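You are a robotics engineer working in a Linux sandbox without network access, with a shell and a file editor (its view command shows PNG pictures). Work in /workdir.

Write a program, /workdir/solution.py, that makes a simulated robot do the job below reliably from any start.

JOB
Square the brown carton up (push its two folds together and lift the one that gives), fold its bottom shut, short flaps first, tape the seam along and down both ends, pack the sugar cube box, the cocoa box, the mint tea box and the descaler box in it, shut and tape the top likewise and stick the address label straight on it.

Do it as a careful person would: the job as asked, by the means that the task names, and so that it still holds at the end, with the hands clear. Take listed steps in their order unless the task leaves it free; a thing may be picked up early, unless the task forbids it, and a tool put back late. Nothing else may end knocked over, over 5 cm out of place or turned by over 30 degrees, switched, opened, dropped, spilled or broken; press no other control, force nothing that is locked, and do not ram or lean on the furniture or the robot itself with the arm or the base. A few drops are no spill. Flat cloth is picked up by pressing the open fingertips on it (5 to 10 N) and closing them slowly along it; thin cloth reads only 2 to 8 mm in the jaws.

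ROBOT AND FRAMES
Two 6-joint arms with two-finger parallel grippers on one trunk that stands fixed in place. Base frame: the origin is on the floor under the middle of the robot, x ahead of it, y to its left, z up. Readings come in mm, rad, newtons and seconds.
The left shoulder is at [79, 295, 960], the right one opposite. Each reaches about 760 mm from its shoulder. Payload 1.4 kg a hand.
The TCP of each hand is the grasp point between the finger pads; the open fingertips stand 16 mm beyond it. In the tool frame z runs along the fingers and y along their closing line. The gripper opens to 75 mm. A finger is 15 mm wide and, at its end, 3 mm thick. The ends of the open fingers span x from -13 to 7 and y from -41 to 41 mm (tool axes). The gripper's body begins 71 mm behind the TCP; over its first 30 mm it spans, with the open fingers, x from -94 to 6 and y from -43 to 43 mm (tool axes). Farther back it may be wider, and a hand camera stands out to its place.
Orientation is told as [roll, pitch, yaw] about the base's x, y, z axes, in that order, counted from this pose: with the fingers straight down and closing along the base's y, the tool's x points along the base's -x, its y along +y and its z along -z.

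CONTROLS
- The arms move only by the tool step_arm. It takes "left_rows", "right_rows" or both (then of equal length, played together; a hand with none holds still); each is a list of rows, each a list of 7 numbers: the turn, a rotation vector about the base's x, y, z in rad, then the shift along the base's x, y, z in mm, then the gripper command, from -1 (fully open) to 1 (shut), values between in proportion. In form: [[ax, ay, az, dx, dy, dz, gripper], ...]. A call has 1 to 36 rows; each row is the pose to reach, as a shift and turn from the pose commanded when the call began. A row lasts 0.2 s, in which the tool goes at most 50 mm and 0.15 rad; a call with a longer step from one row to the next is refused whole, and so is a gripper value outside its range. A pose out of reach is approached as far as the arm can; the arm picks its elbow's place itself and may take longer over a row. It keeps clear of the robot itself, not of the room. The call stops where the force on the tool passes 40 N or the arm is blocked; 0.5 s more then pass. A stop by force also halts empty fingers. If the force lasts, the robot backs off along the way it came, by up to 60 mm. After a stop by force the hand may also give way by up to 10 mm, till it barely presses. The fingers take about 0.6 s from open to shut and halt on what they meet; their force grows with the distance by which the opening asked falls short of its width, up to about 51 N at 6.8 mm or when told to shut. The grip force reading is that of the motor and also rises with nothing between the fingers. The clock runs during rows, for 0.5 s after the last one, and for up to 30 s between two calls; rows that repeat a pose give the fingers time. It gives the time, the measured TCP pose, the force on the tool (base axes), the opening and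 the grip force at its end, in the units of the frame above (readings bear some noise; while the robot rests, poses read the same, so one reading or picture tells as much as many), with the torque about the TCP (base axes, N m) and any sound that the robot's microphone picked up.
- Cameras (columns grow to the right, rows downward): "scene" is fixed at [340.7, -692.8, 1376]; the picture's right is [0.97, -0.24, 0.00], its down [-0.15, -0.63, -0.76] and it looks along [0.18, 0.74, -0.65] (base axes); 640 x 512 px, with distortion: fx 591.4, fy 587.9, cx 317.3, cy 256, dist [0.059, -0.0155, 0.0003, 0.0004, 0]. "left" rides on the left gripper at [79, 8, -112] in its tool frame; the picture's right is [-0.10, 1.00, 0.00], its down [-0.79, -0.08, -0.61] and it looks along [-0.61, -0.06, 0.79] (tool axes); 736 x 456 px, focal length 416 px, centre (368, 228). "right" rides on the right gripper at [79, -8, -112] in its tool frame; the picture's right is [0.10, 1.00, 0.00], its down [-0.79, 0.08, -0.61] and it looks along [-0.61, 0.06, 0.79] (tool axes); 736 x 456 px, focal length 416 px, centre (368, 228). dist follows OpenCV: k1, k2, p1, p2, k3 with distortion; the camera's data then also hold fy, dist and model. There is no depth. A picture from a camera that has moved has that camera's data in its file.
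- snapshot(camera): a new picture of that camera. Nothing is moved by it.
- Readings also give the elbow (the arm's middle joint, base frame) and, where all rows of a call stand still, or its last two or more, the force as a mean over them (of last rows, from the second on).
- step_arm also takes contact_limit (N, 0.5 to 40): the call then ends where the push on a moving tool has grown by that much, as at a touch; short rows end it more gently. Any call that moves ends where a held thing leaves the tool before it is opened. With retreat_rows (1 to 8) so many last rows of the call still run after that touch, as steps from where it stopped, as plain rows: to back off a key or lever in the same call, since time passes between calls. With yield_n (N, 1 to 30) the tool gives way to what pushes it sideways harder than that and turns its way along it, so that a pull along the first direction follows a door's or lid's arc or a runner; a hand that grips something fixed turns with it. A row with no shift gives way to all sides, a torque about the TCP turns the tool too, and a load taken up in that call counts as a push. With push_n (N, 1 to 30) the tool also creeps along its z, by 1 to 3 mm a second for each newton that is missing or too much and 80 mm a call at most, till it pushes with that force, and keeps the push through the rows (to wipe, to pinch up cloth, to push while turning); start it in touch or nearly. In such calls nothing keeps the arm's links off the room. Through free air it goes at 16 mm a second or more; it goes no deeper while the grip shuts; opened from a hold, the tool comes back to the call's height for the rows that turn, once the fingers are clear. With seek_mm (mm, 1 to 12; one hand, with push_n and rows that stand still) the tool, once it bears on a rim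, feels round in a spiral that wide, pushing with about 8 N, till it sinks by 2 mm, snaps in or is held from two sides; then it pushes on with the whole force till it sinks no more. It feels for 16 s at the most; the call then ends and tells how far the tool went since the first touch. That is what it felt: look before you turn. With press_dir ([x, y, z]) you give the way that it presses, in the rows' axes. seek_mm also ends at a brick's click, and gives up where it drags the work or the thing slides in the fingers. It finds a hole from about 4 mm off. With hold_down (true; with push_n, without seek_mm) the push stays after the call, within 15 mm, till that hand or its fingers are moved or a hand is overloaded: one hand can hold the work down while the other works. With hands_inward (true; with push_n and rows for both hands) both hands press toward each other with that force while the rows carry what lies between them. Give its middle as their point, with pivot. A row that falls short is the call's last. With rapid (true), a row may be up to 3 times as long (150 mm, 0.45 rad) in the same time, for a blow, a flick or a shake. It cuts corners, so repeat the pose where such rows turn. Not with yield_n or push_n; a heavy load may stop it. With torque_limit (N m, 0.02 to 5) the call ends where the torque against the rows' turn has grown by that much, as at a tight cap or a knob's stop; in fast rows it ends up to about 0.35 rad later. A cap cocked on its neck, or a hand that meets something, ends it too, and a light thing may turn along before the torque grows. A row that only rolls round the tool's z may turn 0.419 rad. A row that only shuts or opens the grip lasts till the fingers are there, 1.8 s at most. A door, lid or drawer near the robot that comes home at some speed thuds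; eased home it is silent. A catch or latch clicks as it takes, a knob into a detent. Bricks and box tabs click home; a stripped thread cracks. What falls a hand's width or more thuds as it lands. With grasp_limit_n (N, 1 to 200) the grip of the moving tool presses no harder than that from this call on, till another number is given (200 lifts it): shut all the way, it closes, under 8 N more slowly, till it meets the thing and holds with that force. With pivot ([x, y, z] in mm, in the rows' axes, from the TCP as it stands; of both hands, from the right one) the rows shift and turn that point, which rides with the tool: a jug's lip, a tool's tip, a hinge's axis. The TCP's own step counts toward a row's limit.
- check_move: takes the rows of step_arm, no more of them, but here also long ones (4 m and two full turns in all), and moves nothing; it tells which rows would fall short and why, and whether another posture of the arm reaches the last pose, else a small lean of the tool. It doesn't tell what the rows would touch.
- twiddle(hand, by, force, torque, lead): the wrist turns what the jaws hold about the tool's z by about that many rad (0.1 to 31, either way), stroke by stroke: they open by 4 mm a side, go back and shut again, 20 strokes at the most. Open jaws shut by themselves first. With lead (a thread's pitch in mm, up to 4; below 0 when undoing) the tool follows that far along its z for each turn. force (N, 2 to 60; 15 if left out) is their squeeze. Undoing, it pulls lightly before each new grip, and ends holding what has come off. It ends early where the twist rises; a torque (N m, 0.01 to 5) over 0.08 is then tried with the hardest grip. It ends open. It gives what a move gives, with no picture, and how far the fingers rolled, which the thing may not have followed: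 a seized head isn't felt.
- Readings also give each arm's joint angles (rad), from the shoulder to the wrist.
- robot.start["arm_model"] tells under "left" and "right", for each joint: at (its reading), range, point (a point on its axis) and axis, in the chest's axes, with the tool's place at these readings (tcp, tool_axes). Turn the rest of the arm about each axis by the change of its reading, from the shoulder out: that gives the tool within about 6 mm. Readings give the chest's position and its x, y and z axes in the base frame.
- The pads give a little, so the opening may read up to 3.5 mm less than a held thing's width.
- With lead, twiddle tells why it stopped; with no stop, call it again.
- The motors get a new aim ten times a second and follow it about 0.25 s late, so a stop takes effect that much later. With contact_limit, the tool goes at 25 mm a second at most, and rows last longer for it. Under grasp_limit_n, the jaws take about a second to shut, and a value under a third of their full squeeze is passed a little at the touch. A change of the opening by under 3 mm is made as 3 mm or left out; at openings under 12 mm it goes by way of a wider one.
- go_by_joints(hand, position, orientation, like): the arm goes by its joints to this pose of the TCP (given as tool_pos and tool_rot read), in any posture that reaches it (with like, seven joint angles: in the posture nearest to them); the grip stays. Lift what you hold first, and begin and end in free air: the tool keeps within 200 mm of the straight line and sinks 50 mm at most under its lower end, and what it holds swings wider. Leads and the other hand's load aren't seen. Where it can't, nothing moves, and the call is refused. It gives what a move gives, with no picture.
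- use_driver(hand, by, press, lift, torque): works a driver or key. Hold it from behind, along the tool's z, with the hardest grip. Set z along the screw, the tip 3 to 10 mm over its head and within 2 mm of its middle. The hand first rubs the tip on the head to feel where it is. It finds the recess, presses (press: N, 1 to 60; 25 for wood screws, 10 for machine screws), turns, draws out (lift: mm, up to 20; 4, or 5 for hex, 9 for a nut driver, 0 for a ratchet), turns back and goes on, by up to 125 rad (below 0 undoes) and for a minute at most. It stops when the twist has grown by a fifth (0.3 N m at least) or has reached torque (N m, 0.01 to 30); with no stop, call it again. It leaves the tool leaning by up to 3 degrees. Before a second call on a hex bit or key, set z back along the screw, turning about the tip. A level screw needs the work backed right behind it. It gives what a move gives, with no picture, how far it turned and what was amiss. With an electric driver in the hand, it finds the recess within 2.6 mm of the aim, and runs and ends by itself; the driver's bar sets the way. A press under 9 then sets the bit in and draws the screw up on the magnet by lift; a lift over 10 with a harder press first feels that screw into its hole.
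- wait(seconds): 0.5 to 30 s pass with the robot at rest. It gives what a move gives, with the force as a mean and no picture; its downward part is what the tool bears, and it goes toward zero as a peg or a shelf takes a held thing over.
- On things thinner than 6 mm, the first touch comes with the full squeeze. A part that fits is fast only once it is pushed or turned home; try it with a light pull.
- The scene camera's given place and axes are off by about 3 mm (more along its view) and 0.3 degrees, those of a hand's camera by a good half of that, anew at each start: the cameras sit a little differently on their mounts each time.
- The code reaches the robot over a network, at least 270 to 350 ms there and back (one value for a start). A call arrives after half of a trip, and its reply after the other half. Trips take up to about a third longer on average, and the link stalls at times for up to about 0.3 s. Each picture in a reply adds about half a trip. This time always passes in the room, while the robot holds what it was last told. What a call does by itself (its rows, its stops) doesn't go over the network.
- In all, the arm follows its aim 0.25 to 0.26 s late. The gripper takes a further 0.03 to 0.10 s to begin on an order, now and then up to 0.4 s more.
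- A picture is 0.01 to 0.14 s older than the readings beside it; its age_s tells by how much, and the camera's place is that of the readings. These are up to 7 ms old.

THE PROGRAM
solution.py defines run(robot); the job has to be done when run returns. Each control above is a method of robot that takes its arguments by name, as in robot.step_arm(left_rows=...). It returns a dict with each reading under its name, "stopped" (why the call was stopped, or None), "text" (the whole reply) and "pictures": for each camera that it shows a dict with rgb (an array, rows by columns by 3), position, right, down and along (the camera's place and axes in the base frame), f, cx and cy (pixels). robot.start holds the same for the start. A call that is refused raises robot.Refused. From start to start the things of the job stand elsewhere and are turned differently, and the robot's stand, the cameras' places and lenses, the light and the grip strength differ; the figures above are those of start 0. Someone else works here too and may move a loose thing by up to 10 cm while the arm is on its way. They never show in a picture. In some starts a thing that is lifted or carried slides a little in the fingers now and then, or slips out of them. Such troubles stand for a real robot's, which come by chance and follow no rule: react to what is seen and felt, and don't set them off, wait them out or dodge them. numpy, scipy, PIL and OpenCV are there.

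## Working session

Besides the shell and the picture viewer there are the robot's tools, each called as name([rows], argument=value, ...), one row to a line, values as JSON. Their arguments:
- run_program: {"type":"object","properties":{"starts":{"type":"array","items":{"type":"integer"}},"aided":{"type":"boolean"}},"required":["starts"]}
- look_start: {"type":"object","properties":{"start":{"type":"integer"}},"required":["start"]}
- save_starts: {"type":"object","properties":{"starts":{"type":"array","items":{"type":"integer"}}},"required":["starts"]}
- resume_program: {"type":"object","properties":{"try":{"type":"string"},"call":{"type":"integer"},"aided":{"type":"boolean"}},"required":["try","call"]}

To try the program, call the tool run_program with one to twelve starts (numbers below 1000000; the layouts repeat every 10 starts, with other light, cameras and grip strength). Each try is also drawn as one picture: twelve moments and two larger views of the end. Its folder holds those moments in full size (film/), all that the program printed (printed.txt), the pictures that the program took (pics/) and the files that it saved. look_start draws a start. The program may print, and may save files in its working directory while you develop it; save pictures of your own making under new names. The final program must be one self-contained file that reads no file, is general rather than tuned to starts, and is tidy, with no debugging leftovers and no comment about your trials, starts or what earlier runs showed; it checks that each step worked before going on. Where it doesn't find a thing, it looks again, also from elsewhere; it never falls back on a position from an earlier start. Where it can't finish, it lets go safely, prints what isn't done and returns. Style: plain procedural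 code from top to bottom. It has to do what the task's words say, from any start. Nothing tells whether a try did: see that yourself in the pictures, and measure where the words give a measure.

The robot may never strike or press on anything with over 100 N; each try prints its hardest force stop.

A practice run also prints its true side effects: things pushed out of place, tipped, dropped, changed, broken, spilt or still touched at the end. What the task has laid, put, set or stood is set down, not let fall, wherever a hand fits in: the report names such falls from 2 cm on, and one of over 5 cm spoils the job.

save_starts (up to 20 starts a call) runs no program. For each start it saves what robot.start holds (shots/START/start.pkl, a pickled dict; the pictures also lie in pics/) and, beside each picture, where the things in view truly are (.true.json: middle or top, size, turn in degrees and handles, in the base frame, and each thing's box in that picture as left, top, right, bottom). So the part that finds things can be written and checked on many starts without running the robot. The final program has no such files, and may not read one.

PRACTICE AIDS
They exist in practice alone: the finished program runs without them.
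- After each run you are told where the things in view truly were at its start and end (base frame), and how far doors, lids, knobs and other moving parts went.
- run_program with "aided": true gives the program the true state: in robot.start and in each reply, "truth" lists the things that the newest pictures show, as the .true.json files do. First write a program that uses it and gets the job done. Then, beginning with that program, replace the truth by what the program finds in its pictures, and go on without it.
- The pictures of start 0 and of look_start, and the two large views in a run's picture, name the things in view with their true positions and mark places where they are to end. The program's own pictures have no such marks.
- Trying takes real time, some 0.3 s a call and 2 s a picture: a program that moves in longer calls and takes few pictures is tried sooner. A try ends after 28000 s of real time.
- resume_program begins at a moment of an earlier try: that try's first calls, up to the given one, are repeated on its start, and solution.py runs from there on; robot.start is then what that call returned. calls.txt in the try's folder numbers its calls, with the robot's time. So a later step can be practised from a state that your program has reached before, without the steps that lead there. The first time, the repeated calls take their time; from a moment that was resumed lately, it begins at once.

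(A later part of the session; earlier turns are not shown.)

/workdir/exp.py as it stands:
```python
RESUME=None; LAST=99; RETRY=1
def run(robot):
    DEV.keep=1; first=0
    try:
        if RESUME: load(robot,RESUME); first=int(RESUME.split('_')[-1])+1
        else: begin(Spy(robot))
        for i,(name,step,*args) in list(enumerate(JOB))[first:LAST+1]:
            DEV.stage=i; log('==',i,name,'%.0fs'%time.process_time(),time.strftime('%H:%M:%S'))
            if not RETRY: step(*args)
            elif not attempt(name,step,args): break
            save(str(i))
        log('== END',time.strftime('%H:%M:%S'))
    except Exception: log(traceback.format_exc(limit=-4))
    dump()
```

run_program(starts=[30,31,32,33,34,35,36,37,38,39], aided=true)

```text
start 30: the program ran to its end; ended at 1667 s after 628 calls; force stops 0; side effects: none; picture: runs/103_start30/film.png
truly, at the start (base frame, mm): brown carton middle [504.0, -58.0, 752.0], turned -106.0 degrees; sugar cube box middle [401.0, 209.0, 768.0], turned -18.0 degrees; brown carton inside top [461.0, -46.0, 828.0], turned -106.0 degrees; cocoa box middle [410.0, 299.0, 770.0], turned -9.0 degrees; mint tea box middle [548.0, 166.0, 770.0], turned -7.0 degrees; descaler box middle [545.0, 283.0, 765.0], turned -19.0 degrees; address label middle [659.0, 215.0, 825.0], turned -108.0 degrees; brown carton front bottom flap middle [418.0, -33.0, 752.0], turned to 0.0 degrees (shut 90.0, open 0.0); brown carton left bottom flap middle [431.0, -6.0, 758.0], turned to 0.0 degrees (shut 90.0, open 0.0); brown carton back bottom flap middle [376.0, -177.0, 761.0], turned to 0.0 degrees (shut 90.0, open 0.0); brown carton right bottom flap middle [372.0, -207.0, 754.0], turned to -0.0 degrees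 (shut 90.0, open 0.0); brown carton left wall middle [512.0, -29.0, 758.0], turned to 2.0 degrees (shut 90.0, open 0.0); brown carton back wall middle [462.0, -202.0, 761.0], turned to 178.0 degrees (shut 90.0, open 0.0); teal t-shirt middle [488.0, 542.0, 799.0], its own corners (two of the hem, then the upper outer ends) [[495.0, 450.0, 758.0], [470.0, 553.0, 757.0], [612.0, 462.0, 767.0], [428.0, 475.0, 756.0]], the middle of its top edge [519.0, 651.0, 759.0], 12% lying open; brown carton right wall middle [453.0, -231.0, 754.0], turned to 2.0 degrees (shut 90.0, open 0.0); kit crate middle [510.0, 551.0, 792.0], turned 0.0 degrees
truly, at the end (base frame, mm): brown carton middle [546.0, -54.0, 802.0], turned -43.0 degrees; sugar cube box middle [438.0, -107.0, 775.0], turned -45.0 degrees; brown carton inside top [494.0, -110.0, 758.0], turned -43.0 degrees; cocoa box middle [483.0, -57.0, 777.0], turned -45.0 degrees; mint tea box middle [562.0, -115.0, 777.0], turned -47.0 degrees; descaler box middle [506.0, -163.0, 772.0], turned -45.0 degrees; address label middle [659.0, 215.0, 825.0], turned -108.0 degrees; red tape gun middle [566.0, -446.0, 779.0], turned 60.0 degrees; brown carton right top flap middle [544.0, -158.0, 849.0], turned to 90.0 degrees (shut 90.0, open 0.0); brown carton right wall middle [572.0, -184.0, 802.0], turned to 89.2 degrees (shut 90.0, open 0.0); brown carton back wall middle [442.0, -167.0, 802.0], turned to 90.8 degrees (shut 90.0, open 0.0); brown carton back top flap middle [468.0, -139.0, 853.0], turned to 90.3 degrees (shut 90.0, open 0.0); teal t-shirt middle [488.0, 542.0, 799.0], its own corners (two of the hem, then the upper outer ends) [[495.0, 450.0, 758.0], [470.0, 553.0, 757.0], [612.0, 462.0, 767.0], [428.0,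 475.0, 756.0]], the middle of its top edge [519.0, 651.0, 759.0], 12% lying open; brown carton right bottom flap middle [544.0, -158.0, 755.0], turned to 89.7 degrees (shut 90.0, open 0.0); kit crate middle [510.0, 551.0, 792.0], turned 0.0 degrees; brown carton back bottom flap middle [468.0, -139.0, 752.0], turned to 90.0 degrees (shut 90.0, open 0.0)
truly, parts that move: brown carton front bottom flap turns from 90 (shut) to 0 (open) degrees: 0 at the start, -1.5 to 90.5 on the way, 90 at the end; brown carton left bottom flap turns from 90 (shut) to 0 (open) degrees: 0 at the start, 0 to 162.1 on the way, 89.7 at the end; brown carton back bottom flap turns from 90 (shut) to 0 (open) degrees: 0 at the start, -1.5 to 90.6 on the way, 90 at the end; brown carton right bottom flap turns from 90 (shut) to 0 (open) degrees: -0 at the start, -0 to 163.2 on the way, 89.7 at the end; brown carton left wall turns from 90 (shut) to 0 (open) degrees: 2 at the start, 2 to 135 on the way, 89.2 at the end; brown carton back wall turns from 90 (shut) to 0 (open) degrees: 178 at the start, 45 to 178 on the way, 90.8 at the end; brown carton right wall turns from 90 (shut) to 0 (open) degrees: 2 at the start, 2 to 135 on the way, 89.2 at the end; brown carton back top flap turns from 90 (shut) to 0 (open) degrees: 0 at the start, -0.7 to 90.3 on the way, 90.3 at the end
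Could not tape the seam: a move was cut short (stopped in row 15 (left hand): the arm was blocked (hand on something outside); the commanded pose is now the measured one).
Could not tape the seam: a move was cut short (stopped in row 15 (left hand): the arm was blocked (hand on something outside); the commanded pose is now the measured one).
Could not tape the seam: a move was cut short (stopped in row 6 (right hand): the held thing left the tool; the commanded pose is now the measured one).
Could not tape the seam: a pose is out of reach of the right arm.

start 31: the program ran to its end; ended at 971 s after 373 calls; force stops 0; side effects: parcel gun is still touched; picture: runs/103_start31/film.png
truly, at the start (base frame, mm): sugar cube box middle [404.0, 217.0, 768.0], turned -25.0 degrees; brown carton inside top [485.0, 19.0, 828.0], turned -111.0 degrees; cocoa box middle [395.0, 318.0, 770.0], turned 11.0 degrees; mint tea box middle [541.0, 225.0, 770.0], turned 28.0 degrees; descaler box middle [549.0, 333.0, 765.0], turned -4.0 degrees; address label middle [646.0, 282.0, 825.0], turned -89.0 degrees; brown carton back bottom flap middle [390.0, -106.0, 761.0], turned to 0.0 degrees (shut 90.0, open 0.0); brown carton right bottom flap middle [383.0, -135.0, 754.0], turned to -0.0 degrees (shut 90.0, open 0.0); brown carton front bottom flap middle [443.0, 34.0, 752.0], turned to 0.0 degrees (shut 90.0, open 0.0); brown carton left bottom flap middle [458.0, 61.0, 758.0], turned to 0.0 degrees (shut 90.0, open 0.0); brown carton back wall middle [473.0, -137.0, 761.0], turned to 178.0 degrees (shut 90.0, open 0.0); brown carton right wall middle [463.0, -166.0, 754.0], turned to 2.0 degrees (shut 90.0, open 0.0); brown carton left wall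 middle [537.0, 31.0, 758.0], turned to 2.0 degrees (shut 90.0, open 0.0); brown carton back top flap middle [556.0, -169.0, 761.0], turned to 0.0 degrees (shut 90.0, open 0.0); brown carton right top flap middle [542.0, -196.0, 754.0], turned to -0.0 degrees (shut 90.0, open 0.0); brown carton front top flap middle [610.0, -29.0, 752.0], turned to 0.0 degrees (shut 90.0, open 0.0)
truly, at the end (base frame, mm): brown carton middle [443.0, -148.0, 876.0], turned -38.0 degrees; sugar cube box middle [404.0, 217.0, 768.0], turned -25.0 degrees; brown carton inside top [491.0, -88.0, 921.0], turned -38.0 degrees; cocoa box middle [395.0, 318.0, 770.0], turned 11.0 degrees; mint tea box middle [541.0, 225.0, 770.0], turned 28.0 degrees; descaler box middle [549.0, 333.0, 765.0], turned -4.0 degrees; address label middle [646.0, 282.0, 825.0], turned -89.0 degrees; red tape gun middle [648.0, -217.0, 1038.0], turned 119.0 degrees; brown carton front bottom flap middle [459.0, -128.0, 955.0], turned to 43.3 degrees (shut 90.0, open 0.0); brown carton back bottom flap middle [527.0, -51.0, 955.0], turned to 43.0 degrees (shut 90.0, open 0.0); brown carton left bottom flap middle [438.0, -47.0, 917.0], turned to 98.9 degrees (shut 90.0, open 0.0); brown carton right bottom flap middle [548.0, -132.0, 916.0], turned to 100.5 degrees (shut 90.0, open 0.0); brown carton left wall middle [409.0, -23.0, 876.0], turned to 88.0 degrees (shut 90.0, open 0.0); brown carton back wall middle [543.0, -31.0, 876.0], turned to 92.0 degrees (shut 90.0, open 0.0); brown carton right wall middle [577.0, -156.0, 876.0], turned to 88.0 degrees (shut 90.0, open 0.0); brown carton left top flap middle [409.0, -23.0, 792.0], turned to 0.0 degrees (shut 90.0, open 0.0)
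truly, parts that move: brown carton back bottom flap turns from 90 (shut) to 0 (open) degrees: 0 at the start, 0 to 76.9 on the way, 43 at the end; brown carton right bottom flap turns from 90 (shut) to 0 (open) degrees: -0 at the start, -0.1 to 165.1 on the way, 100.5 at the end; brown carton front bottom flap turns from 90 (shut) to 0 (open) degrees: 0 at the start, 0 to 77.5 on the way, 43.3 at the end; brown carton left bottom flap turns from 90 (shut) to 0 (open) degrees: 0 at the start, 0 to 162.4 on the way, 98.9 at the end; brown carton back wall turns from 90 (shut) to 0 (open) degrees: 178 at the start, 45 to 178 on the way, 92 at the end; brown carton right wall turns from 90 (shut) to 0 (open) degrees: 2 at the start, 2 to 135 on the way, 88 at the end; brown carton left wall turns from 90 (shut) to 0 (open) degrees: 2 at the start, 2 to 135 on the way, 88 at the end; brown carton back top flap turns from 90 (shut) to 0 (open) degrees: 0 at the start, 0 to 0.9 on the way, 0.1 at the end
Could not open the carton: the fingers missed the folds.
Could not tape the seam: the carton is not where it was.
Could not tape the seam: the carton is not where it was.
Could not tape the seam: the carton is not where it was.
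Could not tape the seam: the carton is not where it was.

start 32: the program ran to its end; ended at 1370 s after 503 calls; force stops 0; side effects: none; picture: runs/103_start32/film.png
truly, at the start (base frame, mm): brown carton middle [455.0, 44.0, 752.0], turned -90.0 degrees; sugar cube box middle [360.0, 244.0, 768.0], turned 0.0 degrees; brown carton inside top [410.0, 44.0, 828.0], turned -90.0 degrees; cocoa box middle [360.0, 344.0, 770.0], turned 0.0 degrees; mint tea box middle [485.0, 244.0, 770.0], turned 0.0 degrees; descaler box middle [485.0, 344.0, 765.0], turned 0.0 degrees; address label middle [614.0, 269.0, 825.0], turned -90.0 degrees; brown carton front bottom flap middle [366.0, 44.0, 752.0], turned to 0.0 degrees (shut 90.0, open 0.0); brown carton left bottom flap middle [370.0, 74.0, 758.0], turned to 0.0 degrees (shut 90.0, open 0.0); brown carton back bottom flap middle [366.0, -106.0, 761.0], turned to 0.0 degrees (shut 90.0, open 0.0); brown carton right bottom flap middle [370.0, -136.0, 754.0], turned to -0.0 degrees (shut 90.0, open 0.0); brown carton left wall middle [455.0, 74.0, 758.0], turned to 2.0 degrees (shut 90.0, open 0.0); brown carton back wall middle [455.0, -106.0, 761.0], turned to 178.0 degrees (shut 90.0, open 0.0); brown carton right wall middle [455.0, -136.0, 754.0], turned to 2.0 degrees (shut 90.0, open 0.0); brown carton left top flap middle [540.0, 74.0, 758.0], turned to 0.0 degrees (shut 90.0, open 0.0); brown carton front top flap middle [544.0, 44.0, 752.0], turned to 0.0 degrees (shut 90.0, open 0.0)
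truly, at the end (base frame, mm): brown carton middle [445.0, 69.0, 802.0], turned -64.0 degrees; sugar cube box middle [360.0, 244.0, 768.0], turned 0.0 degrees; brown carton inside top [376.0, 36.0, 758.0], turned -64.0 degrees; cocoa box middle [360.0, 344.0, 770.0], turned 0.0 degrees; mint tea box middle [485.0, 244.0, 770.0], turned 0.0 degrees; descaler box middle [485.0, 344.0, 765.0], turned 0.0 degrees; address label middle [614.0, 269.0, 825.0], turned -90.0 degrees; teal t-shirt middle [438.0, 592.0, 799.0], its own corners (two of the hem, then the upper outer ends) [[445.0, 500.0, 758.0], [420.0, 603.0, 757.0], [562.0, 512.0, 767.0], [378.0, 525.0, 756.0]], the middle of its top edge [469.0, 701.0, 759.0], 12% lying open; kit crate middle [460.0, 601.0, 792.0], turned 0.0 degrees; red tape gun middle [504.0, -378.0, 779.0], turned 45.0 degrees; brown carton left top flap middle [327.0, 135.0, 887.0], turned to -10.4 degrees (shut 90.0, open 0.0); brown carton left wall middle [330.0, 129.0, 803.0], turned to 87.4 degrees (shut 90.0, open 0.0)
truly, parts that move: brown carton front bottom flap turns from 90 (shut) to 0 (open) degrees: 0 at the start, -0.8 to 90.6 on the way, 90.2 at the end; brown carton left bottom flap turns from 90 (shut) to 0 (open) degrees: 0 at the start, 0 to 165.2 on the way, 97.6 at the end; brown carton back bottom flap turns from 90 (shut) to 0 (open) degrees: 0 at the start, 0 to 90.6 on the way, 89.9 at the end; brown carton right bottom flap turns from 90 (shut) to 0 (open) degrees: -0 at the start, -0 to 163.1 on the way, 97.4 at the end; brown carton left wall turns from 90 (shut) to 0 (open) degrees: 2 at the start, 2 to 135 on the way, 87.4 at the end; brown carton back wall turns from 90 (shut) to 0 (open) degrees: 178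 at the start, 45 to 178 on the way, 92.6 at the end; brown carton right wall turns from 90 (shut) to 0 (open) degrees: 2 at the start, 2 to 135 on the way, 87.4 at the end; brown carton left top flap turns from 90 (shut) to 0 (open) degrees: 0 at the start, -10.5 to 0 on the way, -10.4 at the end
Could not tape the seam: the tape did not run off in one piece.
Could not splay the short top flaps: a short flap still stands up.
Could not splay the short top flaps: a short flap still stands up.
Could not splay the short top flaps: a short flap still stands up.
Could not splay the short top flaps: a short flap still stands up.

start 33: the program ran to its end; ended at 1722 s after 631 calls; force stops 0; side effects: none; picture: runs/103_start33/film.png
truly, at the start (base frame, mm): brown carton middle [481.0, -40.0, 752.0], turned -99.0 degrees; sugar cube box middle [356.0, 161.0, 768.0], turned -14.0 degrees; brown carton inside top [437.0, -33.0, 828.0], turned -99.0 degrees; cocoa box middle [366.0, 269.0, 770.0], turned -18.0 degrees; mint tea box middle [470.0, 143.0, 770.0], turned -1.0 degrees; descaler box middle [480.0, 221.0, 765.0], turned 7.0 degrees; address label middle [599.0, 174.0, 825.0], turned -95.0 degrees; brown carton back bottom flap middle [370.0, -175.0, 761.0], turned to 0.0 degrees (shut 90.0, open 0.0); brown carton front bottom flap middle [393.0, -27.0, 752.0], turned to 0.0 degrees (shut 90.0, open 0.0); brown carton left bottom flap middle [401.0, 3.0, 758.0], turned to 0.0 degrees (shut 90.0, open 0.0); brown carton right bottom flap middle [370.0, -205.0, 754.0], turned to -0.0 degrees (shut 90.0, open 0.0); brown carton back wall middle [458.0, -188.0, 761.0], turned to 178.0 degrees (shut 90.0, open 0.0); brown carton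 left wall middle [485.0, -10.0, 758.0], turned to 2.0 degrees (shut 90.0, open 0.0); brown carton right wall middle [454.0, -218.0, 754.0], turned to 2.0 degrees (shut 90.0, open 0.0); label feeder middle [625.0, 171.0, 787.0], turned -95.0 degrees; teal t-shirt middle [438.0, 492.0, 799.0], its own corners (two of the hem, then the upper outer ends) [[445.0, 400.0, 758.0], [420.0, 503.0, 757.0], [561.0, 412.0, 767.0], [378.0, 425.0, 756.0]], the middle of its top edge [469.0, 601.0, 759.0], 12% lying open
truly, at the end (base frame, mm): brown carton middle [545.0, -45.0, 802.0], turned -43.0 degrees; address label middle [470.0, -126.0, 855.0], turned -132.0 degrees; teal t-shirt middle [438.0, 492.0, 799.0], its own corners (two of the hem, then the upper outer ends) [[445.0, 400.0, 758.0], [420.0, 503.0, 757.0], [561.0, 412.0, 767.0], [378.0, 425.0, 756.0]], the middle of its top edge [469.0, 601.0, 759.0], 12% lying open; kit crate middle [460.0, 501.0, 792.0], turned 0.0 degrees
truly, parts that move: brown carton back bottom flap turns from 90 (shut) to 0 (open) degrees: 0 at the start, 0 to 90.6 on the way, 90 at the end; brown carton front bottom flap turns from 90 (shut) to 0 (open) degrees: 0 at the start, -1.5 to 90.6 on the way, 90 at the end; brown carton left bottom flap turns from 90 (shut) to 0 (open) degrees: 0 at the start, 0 to 163.5 on the way, 89.7 at the end; brown carton right bottom flap turns from 90 (shut) to 0 (open) degrees: -0 at the start, -0 to 165.6 on the way, 89.7 at the end; brown carton back wall turns from 90 (shut) to 0 (open) degrees: 178 at the start, 45 to 178 on the way, 90.7 at the end; brown carton left wall turns from 90 (shut) to 0 (open) degrees: 2 at the start, 2 to 135 on the way, 89.3 at the end; brown carton right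 wall turns from 90 (shut) to 0 (open) degrees: 2 at the start, 2 to 135 on the way, 89.3 at the end; brown carton back top flap turns from 90 (shut) to 0 (open) degrees: 0 at the start, -1.2 to 90.3 on the way, 90 at the end
Could not pack the descaler box: the descaler box is not where it was.

start 34: the program ran to its end; ended at 521 s after 190 calls; force stops 0; side effects: none; picture: runs/103_start34/film.png
truly, at the start (base frame, mm): brown carton middle [405.0, -56.0, 752.0], turned -90.0 degrees; sugar cube box middle [310.0, 144.0, 768.0], turned 0.0 degrees; brown carton inside top [360.0, -56.0, 828.0], turned -90.0 degrees; cocoa box middle [310.0, 244.0, 770.0], turned 0.0 degrees; mint tea box middle [435.0, 144.0, 770.0], turned 0.0 degrees; descaler box middle [435.0, 244.0, 765.0], turned 0.0 degrees; address label middle [564.0, 169.0, 825.0], turned -90.0 degrees; brown carton left bottom flap middle [320.0, -26.0, 758.0], turned to 0.0 degrees (shut 90.0, open 0.0); brown carton front bottom flap middle [316.0, -56.0, 752.0], turned to 0.0 degrees (shut 90.0, open 0.0); brown carton back bottom flap middle [316.0, -206.0, 761.0], turned to 0.0 degrees (shut 90.0, open 0.0); brown carton left wall middle [405.0, -26.0, 758.0], turned to 2.0 degrees (shut 90.0, open 0.0); brown carton right bottom flap middle [320.0, -236.0, 754.0], turned to -0.0 degrees (shut 90.0, open 0.0); brown carton back wall middle [405.0, -206.0, 761.0], turned to 178.0 degrees (shut 90.0, open 0.0); brown carton right wall middle [405.0, -236.0, 754.0], turned to 2.0 degrees (shut 90.0, open 0.0); brown carton left top flap middle [490.0, -26.0, 758.0], turned to 0.0 degrees (shut 90.0, open 0.0); brown carton front top flap middle [494.0, -56.0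, 752.0], turned to 0.0 degrees (shut 90.0, open 0.0)
truly, at the end (base frame, mm): brown carton middle [425.0, -154.0, 876.0], turned -41.0 degrees; sugar cube box middle [310.0, 144.0, 768.0], turned 0.0 degrees; brown carton inside top [476.0, -97.0, 921.0], turned -41.0 degrees; cocoa box middle [310.0, 244.0, 770.0], turned 0.0 degrees; mint tea box middle [435.0, 144.0, 770.0], turned 0.0 degrees; descaler box middle [435.0, 244.0, 765.0], turned 0.0 degrees; teal t-shirt middle [388.0, 492.0, 799.0], its own corners (two of the hem, then the upper outer ends) [[395.0, 400.0, 758.0], [370.0, 503.0, 757.0], [511.0, 412.0, 767.0], [328.0, 425.0, 756.0]], the middle of its top edge [419.0, 601.0, 759.0], 12% lying open; kit crate middle [410.0, 501.0, 792.0], turned 0.0 degrees; red tape gun middle [429.0, -434.0, 779.0], turned 0.0 degrees; brown carton front bottom flap middle [425.0, -154.0, 965.0], turned to 0.0 degrees (shut 90.0, open 0.0); brown carton front top flap middle [425.0, -154.0, 788.0], turned to 1.1 degrees (shut 90.0, open 0.0)
truly, parts that move: brown carton left bottom flap turns from 90 (shut) to 0 (open) degrees: 0 at the start, 0 to 164.5 on the way, 100.2 at the end; brown carton front bottom flap turns from 90 (shut) to 0 (open) degrees: 0 at the start, -0.1 to 0.1 on the way, 0 at the end; brown carton back bottom flap turns from 90 (shut) to 0 (open) degrees: 0 at the start, 0 to 0 on the way, 0 at the end; brown carton left wall turns from 90 (shut) to 0 (open) degrees: 2 at the start, 2 to 135 on the way, 87.4 at the end; brown carton right bottom flap turns from 90 (shut) to 0 (open) degrees: -0 at the start, -0 to 165.7 on the way, 100.9 at the end; brown carton back wall turns from 90 (shut) to 0 (open) degrees: 178 at the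 start, 45 to 178 on the way, 92.6 at the end; brown carton right wall turns from 90 (shut) to 0 (open) degrees: 2 at the start, 2 to 135 on the way, 87.4 at the end; brown carton left top flap turns from 90 (shut) to 0 (open) degrees: 0 at the start, 0 to 0 on the way, 0 at the end
solution.py:1300: UserWarning: Optimal rotation is not uniquely or poorly defined for the given sets of vectors.
  A=P[idx]; B=np.array([t[keys[i]]['centre'] for i in idx]); R,_=Rotation.align_vectors(B-B.mean(0),A-A.mean(0))

start 35: the program ran to its end; ended at 1674 s after 582 calls; force stops 0; side effects: none; picture: runs/103_start35/film.png
truly, at the start (base frame, mm): brown carton middle [508.0, -119.0, 752.0], turned -74.0 degrees; sugar cube box middle [424.0, 153.0, 768.0], turned 20.0 degrees; brown carton inside top [465.0, -131.0, 828.0], turned -74.0 degrees; cocoa box middle [412.0, 259.0, 770.0], turned -13.0 degrees; mint tea box middle [537.0, 156.0, 770.0], turned -15.0 degrees; descaler box middle [534.0, 264.0, 765.0], turned -2.0 degrees; address label middle [668.0, 182.0, 825.0], turned -69.0 degrees; brown carton left bottom flap middle [418.0, -113.0, 758.0], turned to 0.0 degrees (shut 90.0, open 0.0); brown carton front bottom flap middle [423.0, -143.0, 752.0], turned to 0.0 degrees (shut 90.0, open 0.0); brown carton left wall middle [500.0, -90.0, 758.0], turned to 2.0 degrees (shut 90.0, open 0.0); brown carton back bottom flap middle [464.0, -287.0, 761.0], turned to 0.0 degrees (shut 90.0, open 0.0); brown carton left top flap middle [582.0, -66.0, 758.0], turned to 0.0 degrees (shut 90.0, open 0.0); brown carton right bottom flap middle [477.0, -315.0, 754.0], turned to -0.0 degrees (shut 90.0, open 0.0); brown carton front top flap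 middle [594.0, -94.0, 752.0], turned to 0.0 degrees (shut 90.0, open 0.0); brown carton back wall middle [550.0, -263.0, 761.0], turned to 178.0 degrees (shut 90.0, open 0.0); teal t-shirt middle [488.0, 492.0, 799.0], its own corners (two of the hem, then the upper outer ends) [[495.0, 400.0, 758.0], [470.0, 503.0, 757.0], [611.0, 412.0, 767.0], [428.0, 425.0, 756.0]], the middle of its top edge [519.0, 601.0, 759.0], 12% lying open
truly, at the end (base frame, mm): brown carton middle [442.0, 39.0, 802.0], turned -25.0 degrees; sugar cube box middle [354.0, -45.0, 775.0], turned -25.0 degrees; brown carton inside top [410.0, -31.0, 758.0], turned -25.0 degrees; cocoa box middle [381.0, 16.0, 777.0], turned -26.0 degrees; mint tea box middle [470.0, -20.0, 777.0], turned -27.0 degrees; descaler box middle [440.0, -84.0, 772.0], turned -25.0 degrees; address label middle [668.0, 182.0, 825.0], turned -69.0 degrees; teal t-shirt middle [488.0, 492.0, 799.0], its own corners (two of the hem, then the upper outer ends) [[495.0, 400.0, 758.0], [470.0, 503.0, 757.0], [611.0, 412.0, 767.0], [428.0, 425.0, 756.0]], the middle of its top edge [519.0, 601.0, 759.0], 12% lying open; kit crate middle [510.0, 501.0, 792.0], turned 0.0 degrees; red tape gun middle [527.0, -507.0, 779.0], turned 43.0 degrees
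truly, parts that move: brown carton left bottom flap turns from 90 (shut) to 0 (open) degrees: 0 at the start, 0 to 154.8 on the way, 89.7 at the end; brown carton front bottom flap turns from 90 (shut) to 0 (open) degrees: 0 at the start, -2 to 90.4 on the way, 90 at the end; brown carton left wall turns from 90 (shut) to 0 (open) degrees: 2 at the start, 2 to 135 on the way, 87.4 at the end; brown carton back bottom flap turns from 90 (shut) to 0 (open) degrees: 0 at the start, -1.5 to 90.6 on the way, 90 at the end; brown carton left top flap turns from 90 (shut) to 0 (open) degrees: 0 at the start, -111.7 to 0 on the way, -59.3 at the end; brown carton right bottom flap turns from 90 (shut) to 0 (open) degrees: -0 at the start, -0 to 100.6 on the way, 89.7 at the end; brown carton front top flap turns from 90 (shut) to 0 (open) degrees: 0 at the start, -0.2 to 2.2 on the way, 0.2 at the end; brown carton back wall turns from 90 (shut) to 0 (open) degrees: 178 at the start, 45 to 178 on the way, 92.6 at the end
Could not tape the seam: the tape did not run off in one piece.
Could not fold the short top flaps: a short flap has not stayed down.
Could not fold the short top flaps: a short flap has not stayed down.
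Could not fold the short top flaps: a short flap has not stayed down.
Could not fold the short top flaps: a short flap has not stayed down.

start 36: the program ran to its end; ended at 1702 s after 618 calls; force stops 0; side effects: none; picture: runs/103_start36/film.png
truly, at the start (base frame, mm): brown carton middle [404.0, -16.0, 752.0], turned -71.0 degrees; sugar cube box middle [374.0, 192.0, 768.0], turned -26.0 degrees; brown carton inside top [362.0, -31.0, 828.0], turned -71.0 degrees; cocoa box middle [349.0, 291.0, 770.0], turned 20.0 degrees; mint tea box middle [482.0, 179.0, 770.0], turned -5.0 degrees; descaler box middle [480.0, 288.0, 765.0], turned -7.0 degrees; address label middle [618.0, 214.0, 825.0], turned -84.0 degrees; brown carton left bottom flap middle [314.0, -16.0, 758.0], turned to 0.0 degrees (shut 90.0, open 0.0); brown carton front bottom flap middle [320.0, -46.0, 752.0], turned to 0.0 degrees (shut 90.0, open 0.0); brown carton left wall middle [394.0, 12.0, 758.0], turned to 2.0 degrees (shut 90.0, open 0.0); brown carton back bottom flap middle [370.0, -187.0, 761.0], turned to 0.0 degrees (shut 90.0, open 0.0); brown carton right bottom flap middle [384.0, -214.0, 754.0], turned to -0.0 degrees (shut 90.0, open 0.0); brown carton back wall middle [454.0, -157.0, 761.0], turned to 178.0 degrees (shut 90.0, open 0.0); brown carton left top flap middle [474.0, 41.0, 758.0], turned to 0.0 degrees (shut 90.0, open 0.0); brown carton front top flap middle [488.0, 13.0, 752.0], turned to 0.0 degrees (shut 90.0, open 0.0); brown carton right wall middle [464.0, -186.0, 754.0], turned to 2.0 degrees (shut 90.0, open 0.0)
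truly, at the end (base frame, mm): brown carton middle [569.0, -41.0, 802.0], turned -39.0 degrees; address label middle [499.0, -129.0, 855.0], turned -128.0 degrees; teal t-shirt middle [438.0, 542.0, 799.0], its own corners (two of the hem, then the upper outer ends) [[445.0, 450.0, 758.0], [420.0, 553.0, 757.0], [562.0, 462.0, 767.0], [378.0, 475.0, 756.0]], the middle of its top edge [469.0, 651.0, 759.0], 12% lying open; kit crate middle [460.0, 551.0, 792.0], turned 0.0 degrees
truly, parts that move: brown carton left bottom flap turns from 90 (shut) to 0 (open) degrees: 0 at the start, 0 to 164.2 on the way, 89.7 at the end; brown carton front bottom flap turns from 90 (shut) to 0 (open) degrees: 0 at the start, -1.1 to 90.6 on the way, 90 at the end; brown carton left wall turns from 90 (shut) to 0 (open) degrees: 2 at the start, 2 to 135 on the way, 89.2 at the end; brown carton back bottom flap turns from 90 (shut) to 0 (open) degrees: 0 at the start, 0 to 90.6 on the way, 90 at the end; brown carton right bottom flap turns from 90 (shut) to 0 (open) degrees: -0 at the start, -0 to 165.5 on the way, 89.7 at the end; brown carton back wall turns from 90 (shut) to 0 (open) degrees: 178 at the start, 45 to 178 on the way, 90.8 at the end; brown carton left top flap turns from 90 (shut) to 0 (open) degrees: 0 at the start, -119.8 to 132.1 on the way, 89.8 at the end; brown carton front top flap turns from 90 (shut) to 0 (open) degrees: 0 at the start, -0.1 to 90.3 on the way, 90.1 at the end

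start 37: the program ran to its end; ended at 507 s after 159 calls; force stops 0; side effects: none; picture: runs/103_start37/film.png
truly, at the start (base frame, mm): sugar cube box middle [405.0, 127.0, 768.0], turned 2.0 degrees; brown carton inside top [484.0, -27.0, 828.0], turned -98.0 degrees; cocoa box middle [400.0, 220.0, 770.0], turned -14.0 degrees; mint tea box middle [521.0, 132.0, 770.0], turned -21.0 degrees; descaler box middle [527.0, 240.0, 765.0], turned 16.0 degrees; address label middle [688.0, 152.0, 825.0], turned -100.0 degrees; brown carton back bottom flap middle [419.0, -169.0, 761.0], turned to 0.0 degrees (shut 90.0, open 0.0); brown carton right bottom flap middle [418.0, -199.0, 754.0], turned to -0.0 degrees (shut 90.0, open 0.0); brown carton front bottom flap middle [440.0, -20.0, 752.0], turned to 0.0 degrees (shut 90.0, open 0.0); brown carton left bottom flap middle [448.0, 9.0, 758.0], turned to 0.0 degrees (shut 90.0, open 0.0); brown carton back wall middle [506.0, -181.0, 761.0], turned to 178.0 degrees (shut 90.0, open 0.0); brown carton right wall middle [502.0, -211.0, 754.0], turned to 2.0 degrees (shut 90.0, open 0.0); brown carton left wall middle [532.0, -3.0, 758.0], turned to 2.0 degrees (shut 90.0, open 0.0); brown carton back top flap middle [594.0, -194.0, 761.0], turned to 0.0 degrees (shut 90.0, open 0.0); brown carton right top flap middle [586.0, -223.0, 754.0], turned to -0.0 degrees (shut 90.0, open 0.0); brown carton front top flap middle [616.0, -46.0, 752.0], turned to 0.0 degrees (shut 90.0, open 0.0)
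truly, at the end (base frame, mm): brown carton middle [509.0, -96.0, 752.0], turned -97.0 degrees; sugar cube box middle [405.0, 127.0, 768.0], turned 2.0 degrees; brown carton inside top [465.0, -91.0, 829.0], turned -97.0 degrees; cocoa box middle [400.0, 220.0, 770.0], turned -14.0 degrees; mint tea box middle [521.0, 132.0, 770.0], turned -21.0 degrees; descaler box middle [527.0, 240.0, 765.0], turned 16.0 degrees; address label middle [688.0, 152.0, 825.0], turned -100.0 degrees; teal t-shirt middle [488.0, 492.0, 799.0], its own corners (two of the hem, then the upper outer ends) [[495.0, 400.0, 758.0], [470.0, 503.0, 757.0], [611.0, 412.0, 767.0], [428.0, 425.0, 756.0]], the middle of its top edge [519.0, 601.0, 759.0], 12% lying open; kit crate middle [510.0, 501.0, 792.0], turned 0.0 degrees; brown carton right bottom flap middle [403.0, -265.0, 754.0], turned to -0.1 degrees (shut 90.0, open 0.0); brown carton back bottom flap middle [403.0, -234.0, 761.0], turned to 0.2 degrees (shut 90.0, open 0.0); brown carton right wall middle [487.0, -275.0, 754.0], turned to 2.0 degrees (shut 90.0, open 0.0); brown carton back wall middle [491.0, -245.0, 761.0], turned to 178.0 degrees (shut 90.0, open 0.0); red tape gun middle [529.0, -428.0, 779.0], turned 9.0 degrees
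truly, parts that move: brown carton back bottom flap turns from 90 (shut) to 0 (open) degrees: 0 at the start, 0 to 0.2 on the way, 0.2 at the end; brown carton right bottom flap turns from 90 (shut) to 0 (open) degrees: -0 at the start, -0.1 to -0 on the way, -0.1 at the end; brown carton front bottom flap turns from 90 (shut) to 0 (open) degrees: 0 at the start, -0.1 to 0.8 on the way, -0 at the end; brown carton left bottom flap turns from 90 (shut) to 0 (open) degrees: 0 at the start, -0.4 to 0.5 on the way, 0.4 at the end; brown carton back wall turns from 90 (shut) to 0 (open) degrees: 178 at the start, 177.9 to 178 on the way, 178 at the end; brown carton right wall turns from 90 (shut) to 0 (open) degrees: 2 at the start, 2 to 2.1 on the way, 2 at the end; brown carton left wall turns from 90 (shut) to 0 (open) degrees: 2 at the start, 2 to 2.1 on the way, 2 at the end; brown carton back top flap turns from 90 (shut) to 0 (open) degrees: 0 at the start, -0.8 to 0 on the way, -0.3 at the end
Could not square the carton: the carton is not square.
Could not square the carton: the carton is not square.
Could not square the carton: the carton is not square.
Could not square the carton: the carton is not square.

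start 38: the program ran to its end; ended at 513 s after 179 calls; force stops 0; side effects: none; picture: runs/103_start38/film.png
truly, at the start (base frame, mm): brown carton middle [417.0, -5.0, 752.0], turned -76.0 degrees; sugar cube box middle [326.0, 263.0, 768.0], turned -11.0 degrees; brown carton inside top [374.0, -16.0, 828.0], turned -76.0 degrees; cocoa box middle [288.0, 351.0, 770.0], turned 13.0 degrees; mint tea box middle [460.0, 238.0, 770.0], turned 13.0 degrees; descaler box middle [415.0, 369.0, 765.0], turned -14.0 degrees; address label middle [554.0, 250.0, 825.0], turned -87.0 degrees; brown carton left bottom flap middle [327.0, 3.0, 758.0], turned to 0.0 degrees (shut 90.0, open 0.0); brown carton front bottom flap middle [331.0, -27.0, 752.0], turned to 0.0 degrees (shut 90.0, open 0.0); brown carton left wall middle [410.0, 24.0, 758.0], turned to 2.0 degrees (shut 90.0, open 0.0); brown carton back bottom flap middle [368.0, -172.0, 761.0], turned to 0.0 degrees (shut 90.0, open 0.0); brown carton left top flap middle [492.0, 45.0, 758.0], turned to 0.0 degrees (shut 90.0, open 0.0); brown carton right bottom flap middle [379.0, -200.0, 754.0], turned to -0.0 degrees (shut 90.0, open 0.0); brown carton back wall middle [454.0, -150.0, 761.0], turned to 178.0 degrees (shut 90.0, open 0.0); brown carton front top flap middle [503.0, 17.0, 752.0], turned to 0.0 degrees (shut 90.0, open 0.0); label feeder middle [580.0, 251.0, 787.0], turned -87.0 degrees
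truly, at the end (base frame, mm): brown carton middle [421.0, -161.0, 876.0], turned -39.0 degrees; sugar cube box middle [326.0, 263.0, 768.0], turned -11.0 degrees; cocoa box middle [288.0, 351.0, 770.0], turned 13.0 degrees; mint tea box middle [460.0, 238.0, 770.0], turned 13.0 degrees; descaler box middle [415.0, 369.0, 765.0], turned -14.0 degrees; address label middle [554.0, 250.0, 825.0], turned -87.0 degrees; teal t-shirt middle [388.0, 592.0, 799.0], its own corners (two of the hem, then the upper outer ends) [[395.0, 500.0, 758.0], [370.0, 603.0, 757.0], [512.0, 512.0, 767.0], [328.0, 525.0, 756.0]], the middle of its top edge [419.0, 701.0, 759.0], 12% lying open; kit crate middle [410.0, 601.0, 792.0], turned 0.0 degrees; red tape gun middle [433.0, -355.0, 779.0], turned -1.0 degrees; brown carton front bottom flap middle [421.0, -161.0, 965.0], turned to 0.0 degrees (shut 90.0, open 0.0); brown carton front top flap middle [421.0, -161.0, 788.0], turned to 1.0 degrees (shut 90.0, open 0.0)
truly, parts that move: brown carton left bottom flap turns from 90 (shut) to 0 (open) degrees: 0 at the start, 0 to 162.9 on the way, 99.2 at the end; brown carton front bottom flap turns from 90 (shut) to 0 (open) degrees: 0 at the start, 0 to 0 on the way, 0 at the end; brown carton left wall turns from 90 (shut) to 0 (open) degrees: 2 at the start, 2 to 135 on the way, 87.9 at the end; brown carton back bottom flap turns from 90 (shut) to 0 (open) degrees: 0 at the start, 0 to 0 on the way, 0 at the end; brown carton left top flap turns from 90 (shut) to 0 (open) degrees: 0 at the start, 0 to 0 on the way, 0 at the end; brown carton right bottom flap turns from 90 (shut) to 0 (open) degrees: -0 at the start, -0 to 163 on the way, 99.2 at the end; brown carton back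 wall turns from 90 (shut) to 0 (open) degrees: 178 at the start, 45 to 178 on the way, 92.1 at the end; brown carton front top flap turns from 90 (shut) to 0 (open) degrees: 0 at the start, 0 to 1.3 on the way, 1 at the end
solution.py:1300: UserWarning: Optimal rotation is not uniquely or poorly defined for the given sets of vectors.
  A=P[idx]; B=np.array([t[keys[i]]['centre'] for i in idx]); R,_=Rotation.align_vectors(B-B.mean(0),A-A.mean(0))

start 39: the program ran to its end; ended at 1620 s after 609 calls; force stops 0; side effects: none; picture: runs/103_start39/film.png
truly, at the start (base frame, mm): brown carton middle [457.0, -44.0, 752.0], turned -97.0 degrees; sugar cube box middle [348.0, 178.0, 768.0], turned -21.0 degrees; brown carton inside top [412.0, -38.0, 828.0], turned -97.0 degrees; cocoa box middle [351.0, 278.0, 770.0], turned 5.0 degrees; mint tea box middle [507.0, 197.0, 770.0], turned -14.0 degrees; descaler box middle [509.0, 302.0, 765.0], turned 36.0 degrees; address label middle [631.0, 236.0, 825.0], turned -85.0 degrees; brown carton front bottom flap middle [368.0, -32.0, 752.0], turned to 0.0 degrees (shut 90.0, open 0.0); brown carton left bottom flap middle [376.0, -3.0, 758.0], turned to 0.0 degrees (shut 90.0, open 0.0); brown carton back bottom flap middle [349.0, -181.0, 761.0], turned to 0.0 degrees (shut 90.0, open 0.0); brown carton right bottom flap middle [349.0, -211.0, 754.0], turned to -0.0 degrees (shut 90.0, open 0.0); brown carton left wall middle [460.0, -14.0, 758.0], turned to 2.0 degrees (shut 90.0, open 0.0); brown carton back wall middle [437.0, -192.0, 761.0], turned to 178.0 degrees (shut 90.0, open 0.0); brown carton right wall middle [433.0, -223.0, 754.0], turned to 2.0 degrees (shut 90.0, open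 0.0); brown carton left top flap middle [545.0, -25.0, 758.0], turned to 0.0 degrees (shut 90.0, open 0.0); brown carton front top flap middle [545.0, -55.0, 752.0], turned to 0.0 degrees (shut 90.0, open 0.0)
truly, at the end (base frame, mm): brown carton middle [548.0, -38.0, 802.0], turned -38.0 degrees; address label middle [479.0, -127.0, 855.0], turned -129.0 degrees; teal t-shirt middle [438.0, 542.0, 799.0], its own corners (two of the hem, then the upper outer ends) [[445.0, 450.0, 758.0], [420.0, 553.0, 757.0], [562.0, 462.0, 767.0], [378.0, 475.0, 756.0]], the middle of its top edge [469.0, 651.0, 759.0], 12% lying open; kit crate middle [460.0, 551.0, 792.0], turned 0.0 degrees; red tape gun middle [448.0, -397.0, 779.0], turned -2.0 degrees
truly, parts that move: brown carton front bottom flap turns from 90 (shut) to 0 (open) degrees: 0 at the start, -0.6 to 90.6 on the way, 90 at the end; brown carton left bottom flap turns from 90 (shut) to 0 (open) degrees: 0 at the start, 0 to 163.5 on the way, 89.7 at the end; brown carton back bottom flap turns from 90 (shut) to 0 (open) degrees: 0 at the start, 0 to 90.5 on the way, 90 at the end; brown carton right bottom flap turns from 90 (shut) to 0 (open) degrees: -0 at the start, -0 to 162.9 on the way, 89.7 at the end; brown carton left wall turns from 90 (shut) to 0 (open) degrees: 2 at the start, 2 to 135 on the way, 89.2 at the end; brown carton back wall turns from 90 (shut) to 0 (open) degrees: 178 at the start, 45 to 178 on the way, 90.8 at the end; brown carton right wall turns from 90 (shut) to 0 (open) degrees: 2 at the start, 2 to 135 on the way, 89.2 at the end; brown carton left top flap turns from 90 (shut) to 0 (open) degrees: 0 at the start, -114.6 to 132.1 on the way, 89.8 at the end
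```

```bash
cd /workdir; ls runs | tail -15; wc -l core.py sight.py steps.py main.py dev.py exp.py; for s in 34 38; do echo == $s; tail -n 25 runs/103_start$s/dbg.txt | cut -c1-220; tail -n 12 runs/103_start$s/printed.txt | cut -c1-220; done
```

```text
098_start25
099_start25
100_start24
101_start24
102_start24
103_start30
103_start31
103_start32
103_start33
103_start34
103_start35
103_start36
103_start37
103_start38
103_start39
  302 core.py
  395 sight.py
  506 steps.py
   59 main.py
   57 dev.py
   14 exp.py
 1333 total
== 34
#182 t=494 L [406.1 104.6 892. ] e=[ 0.7 -1.4  3.7] F=[-3.5  2.4  2.2] w=0.0; R [ 414.7 -161.3  888.6] e=[-0.3 -1.   0.1] F=[ 0.3 -2.5  1.8] w=0.0; 
#183 t=495 L [406.5 104.9 888.2] e=[ 0.9 -1.2 -0.3] F=[-2.7  0.9  0.9] w=0.0; 
#184 t=496 L [406.2 105.5 888.3] e=[ 0.6 -0.5 -0.2] F=[ 1.9 -0.9 -0.7] w=0.0; 
#185 t=499 L [404.1  92.  891.9] e=[  8.8  20.  -11.6] F=[-2.5  6.6 -0.7] w=0.0; R [ 411.6 -147.6  890.6] e=[ 11.8 -19.7  -5.9] F=[-0.9 -5.9 -0.2] w=0.0; 
#186 t=506 L [375.4 -29.6 891.8] e=[ -7.2  23.3 -19.4] F=[-4.8  7.1  0.3] w=0.0; R [ 553.2 -185.4  893.5] e=[ 22.9 -22.    4.2] F=[-1.2 -1.1  0.6] w=0.0; 
#187 t=509 L [354.2 -10.8 886.1] e=[ 0.9  0.4 -2.4] F=[ 3.2 -4.4 -1.8] w=0.0; R [ 578.1 -204.9  893. ] e=[-0.4 -0.5  4.5] F=[-12.4   4.8  -0.5] w=0.0; 
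  route left 1 11 lack 1 
#188 t=515 L [ 233.   525.  1007.8] e=[-1.9  2.6 -0.7] F=[-2.1 -3.3 -3.2] w=0.0; 
#189 t=520 R [ 167.2 -433.5  997.7] e=[-2.3  1.5 -0.3] F=[ 2.2 -1.1  1.4] w=0.0; 
  carton ['scene'] [-0.1 -0.1] [-1.3 -0.5  0.1  1.   1.7  0. ] seen 0.94 agree 0.99 doubt 0.4 cover 71929
Traceback (most recent call last):
  File "solution.py", line 1311, in compare
    if t: N=middle(t); out+=['err',M[:3,3]-N[:3,3],round(d(azimuth(M[:3,1])-azimuth(N[:3,1])),1),'true sk',round(d(t.skew)),d(t.flaps).round().astype(int),'tilt',round(d(apart(pose([0,0,0],inv(N)[:3,:3]@t.frame[:3,:3]),p
                                                                                                                                                                          ~~~~~^^^^^^^^^^^^^^^^^^^^^^^^^^^^^^^^^^^^^^^^^^^^^
  File "solution.py", line 56, in apart
    return norm(B[:3,3]-A[:3,3]),norm(rotvec(B[:3,:3]@A[:3,:3].T))
                                      ~~~~~~^^^^^^^^^^^^^^^^^^^^^
  File "solution.py", line 31, in rotvec
    def rotvec(R): return Rotation.from_matrix(R).as_rotvec()
                          ~~~~~~~~~~~~~~~~~~~~^^^
  File "scipy/spatial/transform/_rotation.pyx", line 1143, in scipy.spatial.transform._rotation.Rotation.from_matrix
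ValueError: Non-positive determinant (left-handed or null coordinate frame) in rotation matrix 0: [[ 0.  0. -0.]
 [ 0.  0.  0.]
 [ 0.  0.  1.]].

solution.py:1300: UserWarning: Optimal rotation is not uniquely or poorly defined for the given sets of vectors.
  A=P[idx]; B=np.array([t[keys[i]]['centre'] for i in idx]); R,_=Rotation.align_vectors(B-B.mean(0),A-A.mean(0))
== 38
#171 t=486 L [387.2 111.  888.4] e=[ 0.6 -1.3 -0.1] F=[ 1.2  0.6 -3.1] w=0.0; R [ 394.6 -153.9  889.8] e=[2.2 0.2 1.4] F=[ 0.2 -0.7  1.6] w=0.0; 
#172 t=488 R [ 391.8 -154.5  886.6] e=[-0.7 -0.3 -1.9] F=[ 1.6  1.4 -1.5] w=0.0; 
#173 t=489 R [ 391.8 -154.5  887.7] e=[-0.6 -0.3 -0.9] F=[ 2.2  0.6 -1.4] w=0.0; 
#174 t=491 L [385.4 100.3 891.4] e=[  8.6  21.2 -12.9] F=[-1.9  8.7 -0.8] w=0.0; R [ 392.3 -143.   892. ] e=[ 13.5 -21.2  -7. ] F=[-2.1 -7.1  0. ] w=0.0; 
#175 t=498 L [373.3 -33.1 894.1] e=[-10.   19.8 -18.3] F=[-5.3  8.5 -0.1] w=0.0; R [ 558.3 -185.6  895. ] e=[ 28.4 -22.5   6.1] F=[ 5.2 -2.4  0.8] w=0.0; 
#176 t=501 L [352.6 -11.9 886.2] e=[-0.7 -0.7 -2.2] F=[ 2.1 -3.5 -0.5] w=0.0; R [ 579.2 -204.4  893.3] e=[ 0.6 -0.   4.9] F=[-12.8   3.4  -0.3] w=0.0; 
  route left 1 11 lack 0 
#177 t=507 L [ 239.5  532.4 1005.5] e=[-0.   0.4 -0.7] F=[-2.1 -1.9 -2.1] w=0.0; 
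#178 t=513 R [ 176.2 -452.  1011.4] e=[ 4.4 -3.2  5. ] F=[ 1.7 -1.3  2.6] w=0.0; 
  carton ['scene'] [ 2.  -2.7] [ 1.6  0.3 -2.4  2.5 -0.2  1.7] seen 0.96 agree 0.99 doubt 0.4 cover 73723
Traceback (most recent call last):
  File "solution.py", line 1311, in compare
    if t: N=middle(t); out+=['err',M[:3,3]-N[:3,3],round(d(azimuth(M[:3,1])-azimuth(N[:3,1])),1),'true sk',round(d(t.skew)),d(t.flaps).round().astype(int),'tilt',round(d(apart(pose([0,0,0],inv(N)[:3,:3]@t.frame[:3,:3]),p
                                                                                                                                                                          ~~~~~^^^^^^^^^^^^^^^^^^^^^^^^^^^^^^^^^^^^^^^^^^^^^
  File "solution.py", line 56, in apart
    return norm(B[:3,3]-A[:3,3]),norm(rotvec(B[:3,:3]@A[:3,:3].T))
                                      ~~~~~~^^^^^^^^^^^^^^^^^^^^^
  File "solution.py", line 31, in rotvec
    def rotvec(R): return Rotation.from_matrix(R).as_rotvec()
                          ~~~~~~~~~~~~~~~~~~~~^^^
  File "scipy/spatial/transform/_rotation.pyx", line 1143, in scipy.spatial.transform._rotation.Rotation.from_matrix
ValueError: Non-positive determinant (left-handed or null coordinate frame) in rotation matrix 0: [[ 0.  0. -0.]
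 [ 0.  0.  0.]
 [ 0.  0.  1.]].

solution.py:1300: UserWarning: Optimal rotation is not uniquely or poorly defined for the given sets of vectors.
  A=P[idx]; B=np.array([t[keys[i]]['centre'] for i in idx]); R,_=Rotation.align_vectors(B-B.mean(0),A-A.mean(0))
```

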